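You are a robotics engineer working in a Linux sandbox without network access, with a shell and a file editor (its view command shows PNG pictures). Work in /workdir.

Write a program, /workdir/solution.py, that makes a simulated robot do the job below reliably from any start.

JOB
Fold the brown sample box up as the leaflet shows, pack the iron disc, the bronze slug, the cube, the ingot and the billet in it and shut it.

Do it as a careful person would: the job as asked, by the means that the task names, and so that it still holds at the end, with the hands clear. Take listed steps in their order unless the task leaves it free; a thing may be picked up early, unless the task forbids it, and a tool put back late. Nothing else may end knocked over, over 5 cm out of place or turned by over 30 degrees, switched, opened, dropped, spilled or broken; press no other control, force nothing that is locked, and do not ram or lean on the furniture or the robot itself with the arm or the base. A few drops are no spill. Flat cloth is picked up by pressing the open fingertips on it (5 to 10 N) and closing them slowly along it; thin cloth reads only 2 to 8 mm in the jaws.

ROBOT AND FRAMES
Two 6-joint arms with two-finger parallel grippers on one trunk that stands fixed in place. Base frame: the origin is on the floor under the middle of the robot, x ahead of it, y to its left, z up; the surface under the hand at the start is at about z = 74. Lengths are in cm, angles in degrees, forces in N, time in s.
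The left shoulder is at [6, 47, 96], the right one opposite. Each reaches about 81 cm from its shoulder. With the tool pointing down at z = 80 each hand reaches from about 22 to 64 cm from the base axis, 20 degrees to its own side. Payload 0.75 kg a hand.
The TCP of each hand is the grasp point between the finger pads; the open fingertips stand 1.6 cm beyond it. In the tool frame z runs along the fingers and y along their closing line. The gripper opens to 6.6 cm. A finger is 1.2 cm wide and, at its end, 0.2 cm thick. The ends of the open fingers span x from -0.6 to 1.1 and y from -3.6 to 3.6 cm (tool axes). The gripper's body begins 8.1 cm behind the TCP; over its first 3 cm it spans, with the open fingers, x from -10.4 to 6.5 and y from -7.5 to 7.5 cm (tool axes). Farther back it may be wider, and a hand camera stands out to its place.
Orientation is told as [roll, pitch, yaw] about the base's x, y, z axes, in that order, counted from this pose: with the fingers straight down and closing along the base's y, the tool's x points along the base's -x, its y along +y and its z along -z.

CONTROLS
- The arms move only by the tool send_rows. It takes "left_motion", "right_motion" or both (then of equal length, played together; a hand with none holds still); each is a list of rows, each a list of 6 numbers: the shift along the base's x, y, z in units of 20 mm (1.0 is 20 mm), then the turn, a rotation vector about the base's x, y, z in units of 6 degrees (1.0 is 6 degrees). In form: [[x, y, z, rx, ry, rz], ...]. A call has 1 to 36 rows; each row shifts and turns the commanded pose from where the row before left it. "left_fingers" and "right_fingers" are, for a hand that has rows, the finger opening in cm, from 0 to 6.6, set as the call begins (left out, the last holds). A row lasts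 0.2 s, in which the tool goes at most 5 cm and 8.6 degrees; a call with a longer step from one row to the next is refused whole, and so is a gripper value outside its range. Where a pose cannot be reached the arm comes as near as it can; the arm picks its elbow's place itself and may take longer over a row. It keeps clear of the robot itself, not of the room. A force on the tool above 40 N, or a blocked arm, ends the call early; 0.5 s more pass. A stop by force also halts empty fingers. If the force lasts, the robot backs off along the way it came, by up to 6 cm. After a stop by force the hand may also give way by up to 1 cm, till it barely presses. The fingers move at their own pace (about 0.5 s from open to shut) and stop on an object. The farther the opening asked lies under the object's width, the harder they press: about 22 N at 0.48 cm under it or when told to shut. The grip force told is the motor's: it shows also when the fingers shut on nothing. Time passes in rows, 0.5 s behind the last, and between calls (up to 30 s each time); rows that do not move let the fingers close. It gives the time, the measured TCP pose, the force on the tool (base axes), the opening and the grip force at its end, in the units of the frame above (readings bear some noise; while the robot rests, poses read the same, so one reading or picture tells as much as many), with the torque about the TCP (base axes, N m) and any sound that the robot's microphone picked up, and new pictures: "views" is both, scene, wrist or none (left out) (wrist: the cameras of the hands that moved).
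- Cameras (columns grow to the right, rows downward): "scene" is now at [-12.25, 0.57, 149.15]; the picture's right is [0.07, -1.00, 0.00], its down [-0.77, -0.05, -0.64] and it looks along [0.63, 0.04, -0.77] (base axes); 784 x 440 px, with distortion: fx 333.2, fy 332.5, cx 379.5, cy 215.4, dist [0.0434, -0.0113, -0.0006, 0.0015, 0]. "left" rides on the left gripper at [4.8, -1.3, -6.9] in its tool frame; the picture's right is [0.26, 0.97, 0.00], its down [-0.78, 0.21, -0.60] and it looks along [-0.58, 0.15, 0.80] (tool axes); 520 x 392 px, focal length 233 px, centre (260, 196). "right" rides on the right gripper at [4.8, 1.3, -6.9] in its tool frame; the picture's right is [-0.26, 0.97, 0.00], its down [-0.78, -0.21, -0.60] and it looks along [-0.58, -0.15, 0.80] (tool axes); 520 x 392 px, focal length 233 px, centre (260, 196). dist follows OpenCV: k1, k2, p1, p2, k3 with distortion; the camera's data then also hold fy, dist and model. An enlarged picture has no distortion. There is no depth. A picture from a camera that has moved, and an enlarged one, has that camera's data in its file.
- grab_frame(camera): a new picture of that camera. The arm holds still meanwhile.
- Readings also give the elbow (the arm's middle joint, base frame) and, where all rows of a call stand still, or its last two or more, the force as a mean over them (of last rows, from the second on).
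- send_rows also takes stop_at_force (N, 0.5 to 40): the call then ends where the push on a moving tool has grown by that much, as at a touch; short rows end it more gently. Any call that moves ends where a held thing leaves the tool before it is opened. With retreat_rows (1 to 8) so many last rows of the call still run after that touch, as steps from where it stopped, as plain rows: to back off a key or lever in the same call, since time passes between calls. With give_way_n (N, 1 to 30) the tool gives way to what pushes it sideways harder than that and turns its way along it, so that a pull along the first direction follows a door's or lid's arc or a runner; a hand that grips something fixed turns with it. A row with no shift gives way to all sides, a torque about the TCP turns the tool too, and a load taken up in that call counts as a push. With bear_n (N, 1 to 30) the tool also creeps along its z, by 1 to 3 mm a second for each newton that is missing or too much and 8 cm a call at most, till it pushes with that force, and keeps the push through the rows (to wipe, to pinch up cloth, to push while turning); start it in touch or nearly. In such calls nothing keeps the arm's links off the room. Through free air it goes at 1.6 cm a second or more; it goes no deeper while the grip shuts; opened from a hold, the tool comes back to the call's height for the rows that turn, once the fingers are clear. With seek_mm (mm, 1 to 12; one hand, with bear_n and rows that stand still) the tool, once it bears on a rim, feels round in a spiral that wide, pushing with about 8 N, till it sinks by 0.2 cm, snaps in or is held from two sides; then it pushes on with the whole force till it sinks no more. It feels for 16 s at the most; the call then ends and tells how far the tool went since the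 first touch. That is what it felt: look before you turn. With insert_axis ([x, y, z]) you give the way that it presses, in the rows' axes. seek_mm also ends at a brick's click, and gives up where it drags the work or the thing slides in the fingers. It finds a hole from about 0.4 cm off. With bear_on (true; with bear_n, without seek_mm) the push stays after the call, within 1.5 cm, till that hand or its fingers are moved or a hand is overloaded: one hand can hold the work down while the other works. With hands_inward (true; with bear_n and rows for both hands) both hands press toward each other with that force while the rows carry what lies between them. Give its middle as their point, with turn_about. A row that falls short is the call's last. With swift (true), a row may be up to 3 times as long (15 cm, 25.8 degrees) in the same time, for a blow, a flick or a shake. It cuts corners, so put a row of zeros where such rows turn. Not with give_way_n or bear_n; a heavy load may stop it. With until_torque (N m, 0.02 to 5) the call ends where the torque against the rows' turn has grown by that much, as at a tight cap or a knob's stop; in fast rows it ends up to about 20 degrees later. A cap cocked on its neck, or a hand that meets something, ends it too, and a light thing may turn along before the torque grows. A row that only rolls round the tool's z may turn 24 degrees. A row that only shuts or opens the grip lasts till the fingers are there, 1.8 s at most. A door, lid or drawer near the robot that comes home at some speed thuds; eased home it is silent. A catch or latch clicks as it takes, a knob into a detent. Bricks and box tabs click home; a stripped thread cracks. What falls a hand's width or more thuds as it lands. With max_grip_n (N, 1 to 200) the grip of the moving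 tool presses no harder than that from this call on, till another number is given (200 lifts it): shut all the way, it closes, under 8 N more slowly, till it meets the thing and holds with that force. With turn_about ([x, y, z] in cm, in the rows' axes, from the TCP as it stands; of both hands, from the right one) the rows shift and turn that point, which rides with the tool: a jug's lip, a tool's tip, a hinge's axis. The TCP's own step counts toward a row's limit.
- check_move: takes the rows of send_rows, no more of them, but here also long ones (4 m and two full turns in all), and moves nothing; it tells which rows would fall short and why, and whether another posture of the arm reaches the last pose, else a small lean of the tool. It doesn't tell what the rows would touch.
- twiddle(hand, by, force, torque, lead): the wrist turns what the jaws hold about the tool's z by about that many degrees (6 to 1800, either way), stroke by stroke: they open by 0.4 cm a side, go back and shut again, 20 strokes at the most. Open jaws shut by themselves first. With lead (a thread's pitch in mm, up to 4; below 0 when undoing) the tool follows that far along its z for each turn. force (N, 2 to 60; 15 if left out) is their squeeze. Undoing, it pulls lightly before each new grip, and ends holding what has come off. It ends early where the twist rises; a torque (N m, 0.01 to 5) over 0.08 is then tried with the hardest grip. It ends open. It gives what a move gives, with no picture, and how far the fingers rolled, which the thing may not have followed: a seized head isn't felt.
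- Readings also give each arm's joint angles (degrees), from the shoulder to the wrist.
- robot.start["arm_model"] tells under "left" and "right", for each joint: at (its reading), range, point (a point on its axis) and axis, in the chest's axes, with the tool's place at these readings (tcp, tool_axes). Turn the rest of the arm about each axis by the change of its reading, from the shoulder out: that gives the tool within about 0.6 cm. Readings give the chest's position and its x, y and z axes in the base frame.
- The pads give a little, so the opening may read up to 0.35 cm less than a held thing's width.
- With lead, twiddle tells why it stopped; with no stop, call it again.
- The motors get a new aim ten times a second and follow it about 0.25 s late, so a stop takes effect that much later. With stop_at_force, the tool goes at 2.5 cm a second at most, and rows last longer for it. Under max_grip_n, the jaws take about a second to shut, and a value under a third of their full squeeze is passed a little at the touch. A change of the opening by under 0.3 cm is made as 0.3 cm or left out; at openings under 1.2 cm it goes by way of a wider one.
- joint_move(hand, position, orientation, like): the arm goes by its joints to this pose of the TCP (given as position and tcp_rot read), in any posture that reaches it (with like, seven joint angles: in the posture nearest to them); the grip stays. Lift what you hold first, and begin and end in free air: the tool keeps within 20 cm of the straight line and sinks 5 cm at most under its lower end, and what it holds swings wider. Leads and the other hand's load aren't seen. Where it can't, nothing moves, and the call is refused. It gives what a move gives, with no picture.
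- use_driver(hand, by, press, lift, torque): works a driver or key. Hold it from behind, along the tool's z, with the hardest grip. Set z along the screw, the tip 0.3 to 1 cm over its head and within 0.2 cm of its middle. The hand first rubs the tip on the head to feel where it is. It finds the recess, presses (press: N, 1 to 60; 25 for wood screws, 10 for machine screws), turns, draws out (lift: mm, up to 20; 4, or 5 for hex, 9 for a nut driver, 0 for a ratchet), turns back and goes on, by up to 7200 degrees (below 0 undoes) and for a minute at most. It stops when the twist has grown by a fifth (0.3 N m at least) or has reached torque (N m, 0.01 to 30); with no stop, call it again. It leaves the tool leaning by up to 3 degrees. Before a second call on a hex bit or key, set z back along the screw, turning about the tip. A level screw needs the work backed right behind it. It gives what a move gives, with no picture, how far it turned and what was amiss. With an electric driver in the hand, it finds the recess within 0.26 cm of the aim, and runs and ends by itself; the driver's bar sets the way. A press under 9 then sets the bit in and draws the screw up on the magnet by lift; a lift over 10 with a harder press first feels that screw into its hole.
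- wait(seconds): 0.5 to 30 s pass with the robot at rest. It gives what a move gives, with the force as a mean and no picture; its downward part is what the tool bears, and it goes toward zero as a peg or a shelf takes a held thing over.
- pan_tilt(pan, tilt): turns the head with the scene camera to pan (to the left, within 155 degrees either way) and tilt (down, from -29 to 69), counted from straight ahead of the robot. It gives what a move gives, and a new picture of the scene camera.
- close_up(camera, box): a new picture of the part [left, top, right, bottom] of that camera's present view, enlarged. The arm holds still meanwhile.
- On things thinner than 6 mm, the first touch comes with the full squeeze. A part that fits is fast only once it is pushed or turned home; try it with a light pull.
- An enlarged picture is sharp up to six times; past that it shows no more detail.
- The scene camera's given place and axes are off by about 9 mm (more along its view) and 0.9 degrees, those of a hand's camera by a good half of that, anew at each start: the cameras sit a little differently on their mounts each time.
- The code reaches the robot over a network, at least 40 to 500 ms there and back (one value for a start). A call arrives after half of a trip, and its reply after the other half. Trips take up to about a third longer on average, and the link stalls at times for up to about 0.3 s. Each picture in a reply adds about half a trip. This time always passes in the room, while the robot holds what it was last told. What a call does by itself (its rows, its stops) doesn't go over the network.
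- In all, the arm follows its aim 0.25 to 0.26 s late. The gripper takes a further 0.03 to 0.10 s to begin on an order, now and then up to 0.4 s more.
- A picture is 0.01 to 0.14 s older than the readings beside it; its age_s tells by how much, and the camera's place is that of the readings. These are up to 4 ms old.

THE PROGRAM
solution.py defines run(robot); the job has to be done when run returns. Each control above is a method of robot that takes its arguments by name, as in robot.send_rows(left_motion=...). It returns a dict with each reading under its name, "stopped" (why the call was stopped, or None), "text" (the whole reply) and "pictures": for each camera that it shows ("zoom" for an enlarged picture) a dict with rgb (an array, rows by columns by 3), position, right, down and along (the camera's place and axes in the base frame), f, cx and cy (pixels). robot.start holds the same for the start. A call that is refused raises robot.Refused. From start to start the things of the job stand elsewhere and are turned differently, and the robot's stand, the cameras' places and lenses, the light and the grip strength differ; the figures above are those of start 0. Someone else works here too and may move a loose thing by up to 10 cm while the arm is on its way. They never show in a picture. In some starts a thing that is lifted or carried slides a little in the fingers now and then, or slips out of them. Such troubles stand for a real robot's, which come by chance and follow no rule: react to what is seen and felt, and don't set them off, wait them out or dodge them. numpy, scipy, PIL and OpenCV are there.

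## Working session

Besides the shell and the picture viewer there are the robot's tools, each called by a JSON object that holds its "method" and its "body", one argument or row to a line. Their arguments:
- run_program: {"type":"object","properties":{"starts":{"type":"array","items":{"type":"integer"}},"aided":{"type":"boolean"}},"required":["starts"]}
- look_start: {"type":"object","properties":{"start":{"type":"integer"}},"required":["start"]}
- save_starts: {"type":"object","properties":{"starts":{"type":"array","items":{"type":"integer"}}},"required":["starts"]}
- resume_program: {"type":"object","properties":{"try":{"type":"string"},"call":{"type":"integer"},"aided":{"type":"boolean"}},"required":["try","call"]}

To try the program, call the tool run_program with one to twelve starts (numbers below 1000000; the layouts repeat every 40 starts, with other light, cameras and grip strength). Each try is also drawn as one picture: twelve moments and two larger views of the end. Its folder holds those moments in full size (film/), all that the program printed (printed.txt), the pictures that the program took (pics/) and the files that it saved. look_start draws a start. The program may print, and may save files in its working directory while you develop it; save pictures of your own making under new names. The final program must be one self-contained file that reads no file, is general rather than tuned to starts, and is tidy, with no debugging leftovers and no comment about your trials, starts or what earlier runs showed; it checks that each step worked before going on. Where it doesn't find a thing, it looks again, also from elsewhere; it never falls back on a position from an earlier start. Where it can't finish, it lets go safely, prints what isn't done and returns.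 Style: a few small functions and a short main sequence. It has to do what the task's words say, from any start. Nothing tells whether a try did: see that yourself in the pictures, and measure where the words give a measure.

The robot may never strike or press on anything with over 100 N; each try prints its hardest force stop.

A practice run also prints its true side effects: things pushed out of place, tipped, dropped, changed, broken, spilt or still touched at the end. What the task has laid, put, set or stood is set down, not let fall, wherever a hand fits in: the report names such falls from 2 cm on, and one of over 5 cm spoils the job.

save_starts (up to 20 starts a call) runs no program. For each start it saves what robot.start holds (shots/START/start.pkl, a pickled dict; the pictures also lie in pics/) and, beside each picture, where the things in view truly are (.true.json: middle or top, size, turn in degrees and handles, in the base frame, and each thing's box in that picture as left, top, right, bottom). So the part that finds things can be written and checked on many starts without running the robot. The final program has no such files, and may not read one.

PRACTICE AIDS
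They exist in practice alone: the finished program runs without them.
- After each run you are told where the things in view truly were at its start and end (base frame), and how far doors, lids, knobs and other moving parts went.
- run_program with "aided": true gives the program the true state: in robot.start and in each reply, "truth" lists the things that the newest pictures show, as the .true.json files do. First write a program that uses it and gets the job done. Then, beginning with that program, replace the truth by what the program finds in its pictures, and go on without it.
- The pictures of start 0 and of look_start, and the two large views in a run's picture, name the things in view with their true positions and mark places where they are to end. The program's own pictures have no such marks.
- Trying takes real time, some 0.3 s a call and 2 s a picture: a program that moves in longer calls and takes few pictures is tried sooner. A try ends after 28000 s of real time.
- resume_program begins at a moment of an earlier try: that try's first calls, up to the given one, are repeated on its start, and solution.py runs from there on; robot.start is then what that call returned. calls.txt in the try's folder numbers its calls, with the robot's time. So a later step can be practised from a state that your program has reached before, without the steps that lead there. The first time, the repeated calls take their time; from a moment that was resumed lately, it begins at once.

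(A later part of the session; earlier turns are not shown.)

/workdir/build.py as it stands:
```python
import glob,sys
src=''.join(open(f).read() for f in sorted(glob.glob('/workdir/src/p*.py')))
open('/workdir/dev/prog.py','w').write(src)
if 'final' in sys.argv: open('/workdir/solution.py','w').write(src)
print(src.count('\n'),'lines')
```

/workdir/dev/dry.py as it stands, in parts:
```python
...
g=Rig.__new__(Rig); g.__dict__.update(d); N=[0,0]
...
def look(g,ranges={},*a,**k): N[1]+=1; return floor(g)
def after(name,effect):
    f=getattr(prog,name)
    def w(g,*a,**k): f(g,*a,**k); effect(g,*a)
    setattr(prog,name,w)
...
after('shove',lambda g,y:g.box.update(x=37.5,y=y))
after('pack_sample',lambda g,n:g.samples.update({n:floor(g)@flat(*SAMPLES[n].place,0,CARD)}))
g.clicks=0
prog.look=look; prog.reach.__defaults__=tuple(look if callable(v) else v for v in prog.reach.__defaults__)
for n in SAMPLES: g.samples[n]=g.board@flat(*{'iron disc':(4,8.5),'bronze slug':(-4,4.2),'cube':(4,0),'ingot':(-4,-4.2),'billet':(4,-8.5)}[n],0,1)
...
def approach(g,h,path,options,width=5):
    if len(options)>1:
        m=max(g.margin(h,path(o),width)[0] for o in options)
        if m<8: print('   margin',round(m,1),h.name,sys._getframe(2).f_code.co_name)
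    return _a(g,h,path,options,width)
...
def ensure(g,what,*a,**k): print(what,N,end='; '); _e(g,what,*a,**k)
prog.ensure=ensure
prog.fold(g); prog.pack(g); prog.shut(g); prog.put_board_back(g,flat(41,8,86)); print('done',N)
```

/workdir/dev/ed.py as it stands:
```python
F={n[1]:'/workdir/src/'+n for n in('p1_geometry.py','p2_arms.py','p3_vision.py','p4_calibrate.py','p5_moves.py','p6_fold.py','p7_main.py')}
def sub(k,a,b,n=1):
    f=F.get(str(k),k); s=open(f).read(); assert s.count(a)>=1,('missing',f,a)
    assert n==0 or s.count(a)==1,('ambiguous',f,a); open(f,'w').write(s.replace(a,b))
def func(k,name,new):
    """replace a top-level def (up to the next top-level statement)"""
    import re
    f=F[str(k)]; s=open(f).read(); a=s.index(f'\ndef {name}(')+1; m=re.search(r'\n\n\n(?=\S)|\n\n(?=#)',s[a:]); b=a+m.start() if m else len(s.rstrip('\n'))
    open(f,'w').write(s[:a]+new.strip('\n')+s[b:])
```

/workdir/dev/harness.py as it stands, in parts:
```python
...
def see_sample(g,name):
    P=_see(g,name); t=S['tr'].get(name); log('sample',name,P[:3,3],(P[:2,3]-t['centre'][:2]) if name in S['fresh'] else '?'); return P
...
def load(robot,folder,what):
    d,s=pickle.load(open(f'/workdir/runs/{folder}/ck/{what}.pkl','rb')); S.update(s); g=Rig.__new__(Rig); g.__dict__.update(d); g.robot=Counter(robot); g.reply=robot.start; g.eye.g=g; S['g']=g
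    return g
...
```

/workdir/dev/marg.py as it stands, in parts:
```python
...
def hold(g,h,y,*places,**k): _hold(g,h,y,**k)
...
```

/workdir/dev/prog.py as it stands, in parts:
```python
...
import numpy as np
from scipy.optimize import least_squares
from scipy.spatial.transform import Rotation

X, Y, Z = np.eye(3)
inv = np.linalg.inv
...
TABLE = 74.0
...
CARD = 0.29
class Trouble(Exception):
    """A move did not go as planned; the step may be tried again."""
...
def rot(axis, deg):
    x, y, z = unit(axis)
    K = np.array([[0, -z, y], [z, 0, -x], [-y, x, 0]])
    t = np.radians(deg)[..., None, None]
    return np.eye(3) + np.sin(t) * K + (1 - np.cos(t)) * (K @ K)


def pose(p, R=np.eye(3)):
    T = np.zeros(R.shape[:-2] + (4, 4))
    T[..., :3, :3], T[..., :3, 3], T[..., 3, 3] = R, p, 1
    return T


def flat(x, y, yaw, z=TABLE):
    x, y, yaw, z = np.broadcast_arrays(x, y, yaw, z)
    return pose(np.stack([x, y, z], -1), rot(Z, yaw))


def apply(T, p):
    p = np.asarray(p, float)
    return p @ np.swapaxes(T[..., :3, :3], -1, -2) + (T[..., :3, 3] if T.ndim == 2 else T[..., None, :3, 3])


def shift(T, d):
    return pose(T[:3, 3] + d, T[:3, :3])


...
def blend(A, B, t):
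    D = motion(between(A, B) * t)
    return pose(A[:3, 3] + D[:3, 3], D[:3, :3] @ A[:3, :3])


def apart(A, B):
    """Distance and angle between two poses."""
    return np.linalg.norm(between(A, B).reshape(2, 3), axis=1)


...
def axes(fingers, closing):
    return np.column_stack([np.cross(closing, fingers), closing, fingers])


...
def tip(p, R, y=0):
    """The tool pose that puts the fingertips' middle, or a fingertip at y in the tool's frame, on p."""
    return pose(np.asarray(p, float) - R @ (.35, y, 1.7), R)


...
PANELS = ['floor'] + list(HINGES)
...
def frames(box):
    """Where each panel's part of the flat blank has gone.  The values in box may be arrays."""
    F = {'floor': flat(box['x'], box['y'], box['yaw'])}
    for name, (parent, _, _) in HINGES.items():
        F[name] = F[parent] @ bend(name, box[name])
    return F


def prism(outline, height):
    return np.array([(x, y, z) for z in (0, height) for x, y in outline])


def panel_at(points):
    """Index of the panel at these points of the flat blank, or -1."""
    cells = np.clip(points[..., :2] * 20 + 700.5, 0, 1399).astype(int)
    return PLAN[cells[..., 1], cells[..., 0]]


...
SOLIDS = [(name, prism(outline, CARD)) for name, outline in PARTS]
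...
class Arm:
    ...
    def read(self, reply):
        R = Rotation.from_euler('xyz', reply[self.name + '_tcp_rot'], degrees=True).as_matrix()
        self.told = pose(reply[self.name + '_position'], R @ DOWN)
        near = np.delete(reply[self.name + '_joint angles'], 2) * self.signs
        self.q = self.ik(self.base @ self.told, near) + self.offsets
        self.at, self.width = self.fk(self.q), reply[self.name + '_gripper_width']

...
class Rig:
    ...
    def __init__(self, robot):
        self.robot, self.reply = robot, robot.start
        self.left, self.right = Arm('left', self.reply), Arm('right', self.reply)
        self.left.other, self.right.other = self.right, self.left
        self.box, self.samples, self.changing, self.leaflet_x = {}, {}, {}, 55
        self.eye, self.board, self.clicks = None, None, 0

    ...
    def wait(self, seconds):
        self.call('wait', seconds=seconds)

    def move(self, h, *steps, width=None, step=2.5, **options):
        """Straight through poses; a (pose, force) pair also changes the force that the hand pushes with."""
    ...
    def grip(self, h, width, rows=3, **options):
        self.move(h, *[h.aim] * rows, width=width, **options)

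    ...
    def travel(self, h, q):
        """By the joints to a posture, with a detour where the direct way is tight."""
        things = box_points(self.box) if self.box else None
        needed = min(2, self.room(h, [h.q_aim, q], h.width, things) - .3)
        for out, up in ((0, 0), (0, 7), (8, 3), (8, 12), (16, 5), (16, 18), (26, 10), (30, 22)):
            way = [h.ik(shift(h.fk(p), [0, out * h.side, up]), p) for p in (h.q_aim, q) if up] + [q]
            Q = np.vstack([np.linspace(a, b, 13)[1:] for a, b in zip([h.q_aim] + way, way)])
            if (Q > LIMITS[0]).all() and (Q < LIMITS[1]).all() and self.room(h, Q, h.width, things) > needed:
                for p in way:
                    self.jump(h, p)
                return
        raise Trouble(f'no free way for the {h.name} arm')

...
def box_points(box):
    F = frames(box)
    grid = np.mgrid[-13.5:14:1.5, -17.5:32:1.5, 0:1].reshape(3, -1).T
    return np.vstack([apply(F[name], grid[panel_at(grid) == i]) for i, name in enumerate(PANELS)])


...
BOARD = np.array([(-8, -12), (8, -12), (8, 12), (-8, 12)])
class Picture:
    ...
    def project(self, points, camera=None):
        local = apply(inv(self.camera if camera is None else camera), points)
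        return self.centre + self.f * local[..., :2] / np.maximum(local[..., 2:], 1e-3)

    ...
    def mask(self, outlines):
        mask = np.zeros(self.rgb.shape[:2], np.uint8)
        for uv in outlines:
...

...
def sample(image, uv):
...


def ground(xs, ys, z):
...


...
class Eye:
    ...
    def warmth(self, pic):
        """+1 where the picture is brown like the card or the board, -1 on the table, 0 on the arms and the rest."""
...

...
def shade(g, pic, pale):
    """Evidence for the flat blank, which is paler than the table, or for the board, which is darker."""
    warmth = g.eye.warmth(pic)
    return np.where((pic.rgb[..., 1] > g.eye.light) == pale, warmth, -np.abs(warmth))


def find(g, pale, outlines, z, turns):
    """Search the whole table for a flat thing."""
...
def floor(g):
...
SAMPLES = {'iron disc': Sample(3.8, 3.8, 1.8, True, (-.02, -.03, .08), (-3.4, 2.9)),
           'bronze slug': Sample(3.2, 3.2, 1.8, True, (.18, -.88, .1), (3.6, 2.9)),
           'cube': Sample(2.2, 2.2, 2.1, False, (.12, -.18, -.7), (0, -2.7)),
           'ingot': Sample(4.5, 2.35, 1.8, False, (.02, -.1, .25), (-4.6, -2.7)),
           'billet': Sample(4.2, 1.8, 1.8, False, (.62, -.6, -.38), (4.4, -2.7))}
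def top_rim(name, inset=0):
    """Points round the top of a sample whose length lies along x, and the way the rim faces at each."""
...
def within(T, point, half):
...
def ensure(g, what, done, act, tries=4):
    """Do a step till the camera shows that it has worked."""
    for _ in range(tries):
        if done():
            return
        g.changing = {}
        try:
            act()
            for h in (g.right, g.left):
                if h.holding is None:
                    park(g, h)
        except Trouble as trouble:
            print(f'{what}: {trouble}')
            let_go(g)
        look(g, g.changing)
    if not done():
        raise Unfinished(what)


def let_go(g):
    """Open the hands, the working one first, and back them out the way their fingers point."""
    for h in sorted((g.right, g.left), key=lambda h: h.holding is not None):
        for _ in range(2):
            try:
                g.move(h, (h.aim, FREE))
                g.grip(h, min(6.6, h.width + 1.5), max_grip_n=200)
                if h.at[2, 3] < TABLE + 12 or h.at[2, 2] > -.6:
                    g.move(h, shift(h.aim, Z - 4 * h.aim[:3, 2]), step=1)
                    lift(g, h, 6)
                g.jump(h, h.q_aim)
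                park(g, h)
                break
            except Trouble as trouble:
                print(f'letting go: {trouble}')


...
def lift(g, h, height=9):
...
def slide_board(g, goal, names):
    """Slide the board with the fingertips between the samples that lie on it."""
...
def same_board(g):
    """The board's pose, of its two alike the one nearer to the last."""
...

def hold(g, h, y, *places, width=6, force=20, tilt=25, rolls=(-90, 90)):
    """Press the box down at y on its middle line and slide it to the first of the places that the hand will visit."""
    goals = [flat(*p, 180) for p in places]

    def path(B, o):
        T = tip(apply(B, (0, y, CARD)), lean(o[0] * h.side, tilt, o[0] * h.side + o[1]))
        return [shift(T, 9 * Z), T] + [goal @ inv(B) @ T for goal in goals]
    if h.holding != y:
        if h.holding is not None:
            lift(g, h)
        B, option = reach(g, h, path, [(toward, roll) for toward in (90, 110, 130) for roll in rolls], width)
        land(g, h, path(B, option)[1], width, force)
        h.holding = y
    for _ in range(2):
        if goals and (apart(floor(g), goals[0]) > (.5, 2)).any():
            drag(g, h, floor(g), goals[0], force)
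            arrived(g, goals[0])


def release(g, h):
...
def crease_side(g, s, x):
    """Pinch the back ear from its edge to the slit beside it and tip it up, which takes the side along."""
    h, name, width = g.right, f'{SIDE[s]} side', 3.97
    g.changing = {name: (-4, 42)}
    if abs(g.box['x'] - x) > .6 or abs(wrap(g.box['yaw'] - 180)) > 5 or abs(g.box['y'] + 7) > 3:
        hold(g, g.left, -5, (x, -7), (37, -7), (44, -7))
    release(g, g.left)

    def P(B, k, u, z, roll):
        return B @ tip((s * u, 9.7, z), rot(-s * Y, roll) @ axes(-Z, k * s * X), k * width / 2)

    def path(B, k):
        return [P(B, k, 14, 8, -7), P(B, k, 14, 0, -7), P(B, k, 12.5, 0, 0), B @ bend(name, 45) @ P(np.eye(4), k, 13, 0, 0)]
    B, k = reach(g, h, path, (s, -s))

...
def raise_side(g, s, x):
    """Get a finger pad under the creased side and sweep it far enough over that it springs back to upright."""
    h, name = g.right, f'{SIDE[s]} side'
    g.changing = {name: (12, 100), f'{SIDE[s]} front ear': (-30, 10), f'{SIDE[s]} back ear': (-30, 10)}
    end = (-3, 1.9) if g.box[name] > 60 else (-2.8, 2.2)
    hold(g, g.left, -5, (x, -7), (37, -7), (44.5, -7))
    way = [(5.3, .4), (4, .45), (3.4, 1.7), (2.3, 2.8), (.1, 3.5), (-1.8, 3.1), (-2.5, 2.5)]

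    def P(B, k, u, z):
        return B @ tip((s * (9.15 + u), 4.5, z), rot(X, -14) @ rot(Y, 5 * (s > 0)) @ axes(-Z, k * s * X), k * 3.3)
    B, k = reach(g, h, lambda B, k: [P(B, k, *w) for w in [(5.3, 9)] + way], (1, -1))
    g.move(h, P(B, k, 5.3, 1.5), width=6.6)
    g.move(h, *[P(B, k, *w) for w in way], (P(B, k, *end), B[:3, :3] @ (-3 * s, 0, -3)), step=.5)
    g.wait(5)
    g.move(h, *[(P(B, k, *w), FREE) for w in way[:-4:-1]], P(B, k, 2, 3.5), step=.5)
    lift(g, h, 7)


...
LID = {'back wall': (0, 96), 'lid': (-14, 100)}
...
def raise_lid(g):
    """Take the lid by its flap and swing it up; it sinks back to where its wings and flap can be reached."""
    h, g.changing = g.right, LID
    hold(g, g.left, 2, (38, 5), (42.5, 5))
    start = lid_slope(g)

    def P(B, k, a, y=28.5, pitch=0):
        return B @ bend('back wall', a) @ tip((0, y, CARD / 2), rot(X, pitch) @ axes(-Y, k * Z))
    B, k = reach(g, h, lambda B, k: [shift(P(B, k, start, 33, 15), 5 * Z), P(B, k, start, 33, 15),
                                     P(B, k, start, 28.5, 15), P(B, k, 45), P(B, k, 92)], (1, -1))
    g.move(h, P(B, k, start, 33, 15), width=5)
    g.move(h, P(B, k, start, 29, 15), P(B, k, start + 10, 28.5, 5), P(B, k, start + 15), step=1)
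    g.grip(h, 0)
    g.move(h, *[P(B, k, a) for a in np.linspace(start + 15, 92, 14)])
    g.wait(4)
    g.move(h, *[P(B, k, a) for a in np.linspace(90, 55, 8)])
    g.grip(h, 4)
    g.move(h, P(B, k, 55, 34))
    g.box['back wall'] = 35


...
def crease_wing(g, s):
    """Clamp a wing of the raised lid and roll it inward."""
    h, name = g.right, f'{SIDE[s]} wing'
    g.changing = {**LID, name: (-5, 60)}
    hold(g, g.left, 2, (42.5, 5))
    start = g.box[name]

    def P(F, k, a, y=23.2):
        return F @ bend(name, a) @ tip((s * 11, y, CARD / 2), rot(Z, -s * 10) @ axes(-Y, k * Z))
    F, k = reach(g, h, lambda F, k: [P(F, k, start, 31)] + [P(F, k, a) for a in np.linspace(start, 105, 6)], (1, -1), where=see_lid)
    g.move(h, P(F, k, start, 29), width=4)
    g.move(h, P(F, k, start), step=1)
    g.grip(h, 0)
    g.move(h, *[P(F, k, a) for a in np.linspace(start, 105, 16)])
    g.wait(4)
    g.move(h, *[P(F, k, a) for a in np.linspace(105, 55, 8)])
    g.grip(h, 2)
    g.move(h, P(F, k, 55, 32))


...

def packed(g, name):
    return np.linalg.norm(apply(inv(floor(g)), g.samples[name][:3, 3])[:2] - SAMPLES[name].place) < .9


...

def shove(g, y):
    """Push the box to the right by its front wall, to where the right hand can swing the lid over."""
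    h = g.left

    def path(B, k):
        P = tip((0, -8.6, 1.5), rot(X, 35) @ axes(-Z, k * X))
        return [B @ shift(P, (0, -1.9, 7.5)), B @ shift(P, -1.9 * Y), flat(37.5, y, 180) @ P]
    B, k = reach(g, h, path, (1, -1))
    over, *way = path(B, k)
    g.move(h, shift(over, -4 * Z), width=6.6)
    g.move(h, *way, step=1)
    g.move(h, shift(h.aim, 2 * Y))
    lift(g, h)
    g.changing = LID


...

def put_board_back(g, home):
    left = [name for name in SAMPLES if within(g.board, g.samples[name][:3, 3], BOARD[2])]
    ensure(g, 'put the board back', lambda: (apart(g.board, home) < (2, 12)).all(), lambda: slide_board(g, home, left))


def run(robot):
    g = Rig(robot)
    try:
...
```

```bash
cd /workdir && python3 - <<'E'
import sys; sys.path.insert(0,'dev')
from ed import *
sub(1,"from scipy.optimize import least_squares\n","from scipy.optimize import least_squares\nfrom scipy.spatial import KDTree\n")
func(2,'box_points','''def box_points(box, step=1.5):
    F = frames(box)
    grid = np.mgrid[-13.5:14:step, -17.5:32:step, 0:1].reshape(3, -1).T
    return np.vstack([apply(F[name], grid[panel_at(grid) == i]) for i, name in enumerate(PANELS)])
''')
sub(5,"""            for h in (g.right, g.left):
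                if h.holding is None:
                    park(g, h)
        except Trouble as trouble:
            print(f'{what}: {trouble}')
            let_go(g)
        look(g, g.changing)
""","""            for h in (g.right, g.left):
                if h.holding is None:
                    park(g, h)
            look(g, g.changing)
        except Trouble as trouble:
            print(f'{what}: {trouble}')
            let_go(g)
            look(g, g.changing)
""")
sub(5,"""        for _ in range(2):
            try:
""","""        for _ in range(0 if parked(h) else 2):
            try:
""")
func(4,'park','''def parking(h):
    return pose([26, 44 * h.side, 106], axes(-Z, Y))


def parked(h):
    return (apart(h.at, parking(h)) < (3, 15)).all()


def park(g, h):
    if not parked(h):
        g.approach(h, lambda _: [parking(h)], [None])
''')
sub(5,"def hold(g, h, y, *places, width=6,","def hold(g, h, y, *places, x=0, width=6,")
sub(5,'"""Press the box down at y on its middle line and slide it to the first of the places that the hand will visit."""','"""Press the box down at (x, y) and slide it to the first of the places that the hand will visit with it."""')
sub(5,"apply(B, (0, y, CARD))","apply(B, (x, y, CARD))")
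sub(5,"if h.holding != y:","if h.holding != (x, y):")
sub(5,"h.holding = y\n","h.holding = x, y\n")
sub(5,"> (.5, 2)).any()","> (.5, 3.5)).any()")
sub(6,"hold(g, g.left, -5, (x, -7), (37, -7), (44.5, -7))","hold(g, g.left, -5, (x, -7), (37, -7) if s > 0 else (44.2, -7), x=-1.5 * s, width=5)")
sub(6,"""        hold(g, g.left, -5, (x, -7), (37, -7), (44, -7))
""","""        hold(g, g.left, -5, (x, -7), x=1.5, width=5)
""")
sub(6,"hold(g, g.left, 2, (38, 5), (42.5, 5))","hold(g, g.left, 2, (38, 5), (43.5, 5))")
sub(6,"    hold(g, g.left, 2, (42.5, 5))\n","    hold(g, g.left, 2, (41.2 + 2.3 * s, 5))\n",0)
sub(6,"""    g.grip(h, 0)
    g.wait(4)
    g.grip(h, 6.6)
""","""    g.grip(h, 0)
    g.wait(1.5 if h.width < .6 else 4)
    g.grip(h, 6.6)
""")
s=open(F['7']).read()
a=s.index("def packed("); b=s.index("def shove(")
s=s[:a]+'''FINGER = np.array([(.35, 0, 1.7, .4), (.3, .3, 0, .9), (0, .8, -2, 1.55), (0, .8, -4, 2.2)])
FINGER = np.vstack([np.linspace(a, b, 4) for a, b in zip(FINGER, FINGER[1:])])


def finger_gap(things, T, width):
    """How far the fingers, taken as rows of growing spheres, stay from the things at each of the tool poses T."""
    centres = np.vstack([(FINGER[:, :3] + Y * width / 2) * (1, k, 1) for k in (1, -1)])
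    return (things.query(apply(T, centres))[0] - np.tile(FINGER[:, 3], 2)).min(-1)


def top_face(name):
    rim = top_rim(name)[0][::4]
    return np.vstack([rim, rim * (.4, .4, 1)])


def clutter(g, name, level):
    """All that stands above this level and might be in the way of the named sample."""
    board = ground(np.arange(-8, 8.1, .5), np.arange(-12, 12.1, .5), 1).reshape(-1, 3)
    others = [apply(S, top_face(other)) for other, S in g.samples.items() if other != name]
    points = np.vstack([box_points(g.box, .5), apply(g.board, board), *others])
    return KDTree(points[points[:, 2] > level + .5])


def grasps(g, name):
    """The roomiest ways to take a sample: the tool's pose in the sample's frame, the width there and the opening."""
    kind, S, found = SAMPLES[name], g.samples[name], []
    things = clutter(g, name, S[2, 3])
    for turn in range(0, 360, 30 if kind.round else 90):
        across = kind.length if turn % 180 else kind.width
        for tilt, spare in ((0, 2.2), (0, 1.3), (20, 2.2), (-20, 2.2), (20, 1.3), (-20, 1.3)):
            T, opening = tip(.4 * Z, rot(Z, turn) @ rot(Y, tilt) @ axes(-Z, Y)), min(6.6, across + spare)
            merit = min(finger_gap(things, S @ T, opening), .7) + .3 * spare - .015 * abs(tilt) - .4 * (across > kind.width)
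            found.append((merit + .05 * abs((S @ T)[0, 1]), T, across, opening))
    found.sort(key=lambda grasp: -grasp[0])
    return [grasp[1:] for grasp in found[:6] if grasp[0] > found[0][0] - .2]


def places(g, name, grasp, opening):
    """Poses in the box, near the sample's usual place, that leave room for it and the fingers; two opposite turns."""
    things, (x0, y0) = clutter(g, name, TABLE + CARD), SAMPLES[name].place
    x, y, yaw = np.mgrid[-10:11, -8:9, 0:180:30].reshape(3, -1)
    x, y, yaw = (v[(abs(x + x0) < 7) & (abs(y + y0) < 5.5)] for v in (x + x0, y + y0, yaw))
    for turn in (0, 180):
        spots = flat(x, y, yaw + turn, CARD)
        S = floor(g) @ spots
        gap = np.minimum(finger_gap(things, S @ grasp, opening), things.query(apply(S, top_face(name)))[0].min(1) - .2)
        askew = abs(yaw - 90) * (not SAMPLES[name].round)
        yield spots[np.argmax(np.minimum(gap, .4) - .1 * np.hypot(x - x0, y - y0) - .003 * askew)]


def packed(g, name):
    return name in g.set_down and within(floor(g), g.samples[name][:3, 3], (8, 7))


def pack_sample(g, name):
    """Carry a sample just over the wall and set it down on the box's floor."""
    h = g.left
    hold_still = (apart(floor(g), flat(37, 7, 180)) < (2.5, 12)).all()
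    if not hold_still:
        hold(g, h, 7, (37, 7), width=4)
        release(g, h)
    same_board(g)
    S = see_sample(g, name)

    def path(option):
        grasp, _, _, spot = option
        take, put = g.samples[name] @ grasp, floor(g) @ spot @ grasp
        entry = shift(put, -max(spot[1, 3] + 3, 0) * floor(g)[:3, 1] + 5.15 * Z)
        over = shift(take, (entry[2, 3] - take[2, 3]) * Z)
        return [shift(take, 9 * Z), take, over, blend(over, entry, .5), entry, shift(put, 2.8 * Z), put]
    options = [(grasp, across, opening, spot) for grasp, across, opening in grasps(g, name)
               for spot in places(g, name, grasp, across + .9)]
    option = _, across, opening, _ = g.approach(h, path, options)
    if np.linalg.norm((see_sample(g, name) - S)[:3, 3]) > .8:
        raise Trouble('it has been moved')
    look(g)
    _, take, *way, put = path(option)
    g.move(h, shift(take, 3.5 * Z), width=opening)
    g.move(h, take, step=.8)
    g.grip(h, 0)
    held = h.width
    if held < SAMPLES[name].width - .6:
        raise Trouble('it is not in the fingers')
    try:
        g.move(h, shift(take, 1.5 * Z), *way, shift(put, Z), step=3)
    except Trouble:
        if h.width > held - .5:
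            g.move(h, shift(h.aim, (way[0][2, 3] + .5 - h.aim[2, 3]) * Z), way[0], take, step=1)
        raise
    g.move(h, put, step=.4)
    g.grip(h, held + .9)
    g.samples[name] = put @ inv(option[0])
    g.set_down.add(name)
    lift(g, h, 12)
    park(g, h)
    look(g)
    see_sample(g, name)


def pack(g):
    hold(g, g.left, -3, (37, 7))
    release(g, g.left)
    for name in SAMPLES:
        see_sample(g, name)
    for name in SAMPLES:
        ensure(g, f'pack the {name}', lambda: packed(g, name), lambda: pack_sample(g, name), tries=6)


'''+s[b:]
open(F['7'],'w').write(s)
sub(2,"self.eye, self.board, self.clicks = None, None, 0","self.eye, self.board, self.clicks, self.set_down = None, None, 0, set()")
sub(7,"""    g.move(h, shift(h.aim, 2 * Y))
    lift(g, h)
    g.changing = LID
""","""    g.box.update(x=37.5, y=y, yaw=180)
    g.move(h, shift(h.aim, 2 * Y))
    lift(g, h)
""")
func(7,'put_board_back','''def put_board_back(g, home):
    """Slide the board to where it lay, stopping short of the box if that is in the way."""
    rim = apply(home, prism(BOARD, 1))
    goal = shift(home, np.clip(box_points(g.box)[:, 1].max() + 1.5 - rim[:, 1].min(), 0, 2.5) * Y)
    left = [name for name in SAMPLES if within(g.board, g.samples[name][:3, 3], BOARD[2])]
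    ensure(g, 'put the board back', lambda: (apart(g.board, home) < (3.5, 15)).all(), lambda: slide_board(g, goal, left))
''')
sub(3,"""    warmth = g.eye.warmth(pic)
    return np.where((pic.rgb[..., 1] > g.eye.light) == pale, warmth, -np.abs(warmth))
""","""    warmth = g.eye.warmth(pic)
    if g.box and not pale:
        warmth[pic.mask(pic.project(apply(frames(g.box)[name], solid)) for name, solid in SOLIDS) > 0] = 0
    return np.where((pic.rgb[..., 1] > g.eye.light) == pale, warmth, -np.abs(warmth))
""")
sub('dev/dry.py',"g.clicks=0\n","g.clicks=0; g.set_down=set()\n")
sub('dev/dry.py',"after('pack_sample'","if 0:after('pack_sample'")
sub('dev/harness.py',"g.__dict__.update(d); g.robot","g.__dict__.update(d); g.__dict__.setdefault('set_down',set()); g.robot")
E
python3 build.py && time python3 dev/dry.py 093_start18 2>&1| tail -12; grep "STEP pack" runs/095_start0/log.txt
```

```text
1442 lines
crease the left side [0, 0];    margin 7.1 right crease_side
raise the left side [14, 3]; crease the right side [27, 9];    margin 6.2 right crease_side
raise the right side [46, 13]; fold the left front ear in [57, 18]; fold the right front ear in [71, 24]; crease the front wall [79, 28]; roll the front wall over [100, 33];    margin 5.8 left roll_over
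fold the left back ear in [129, 38]; fold the right back ear in [140, 44];    margin 7.4 right fold_ear
crease the back wall [146, 47];    margin 6.1 left crease_wall
raise the back wall [172, 54];    margin 5.6 right raise_lid
crease the right wing [187, 60]; fold the right wing [199, 64]; crease the left wing [208, 67]; fold the left wing [220, 71]; fold the flap [229, 74]; pack the iron disc [251, 81]; pack the bronze slug [261, 84]; pack the cube [271, 87]; pack the ingot [281, 90]; pack the billet [291, 93]; push the box aside [301, 96]; shut the lid [308, 99]; put the board back [317, 103]; done [325, 104]
#481 STEP pack the iron disc t=835
#501 STEP pack the bronze slug t=858
real	0m5.499s
user	0m5.523s
sys	0m0.132s
```

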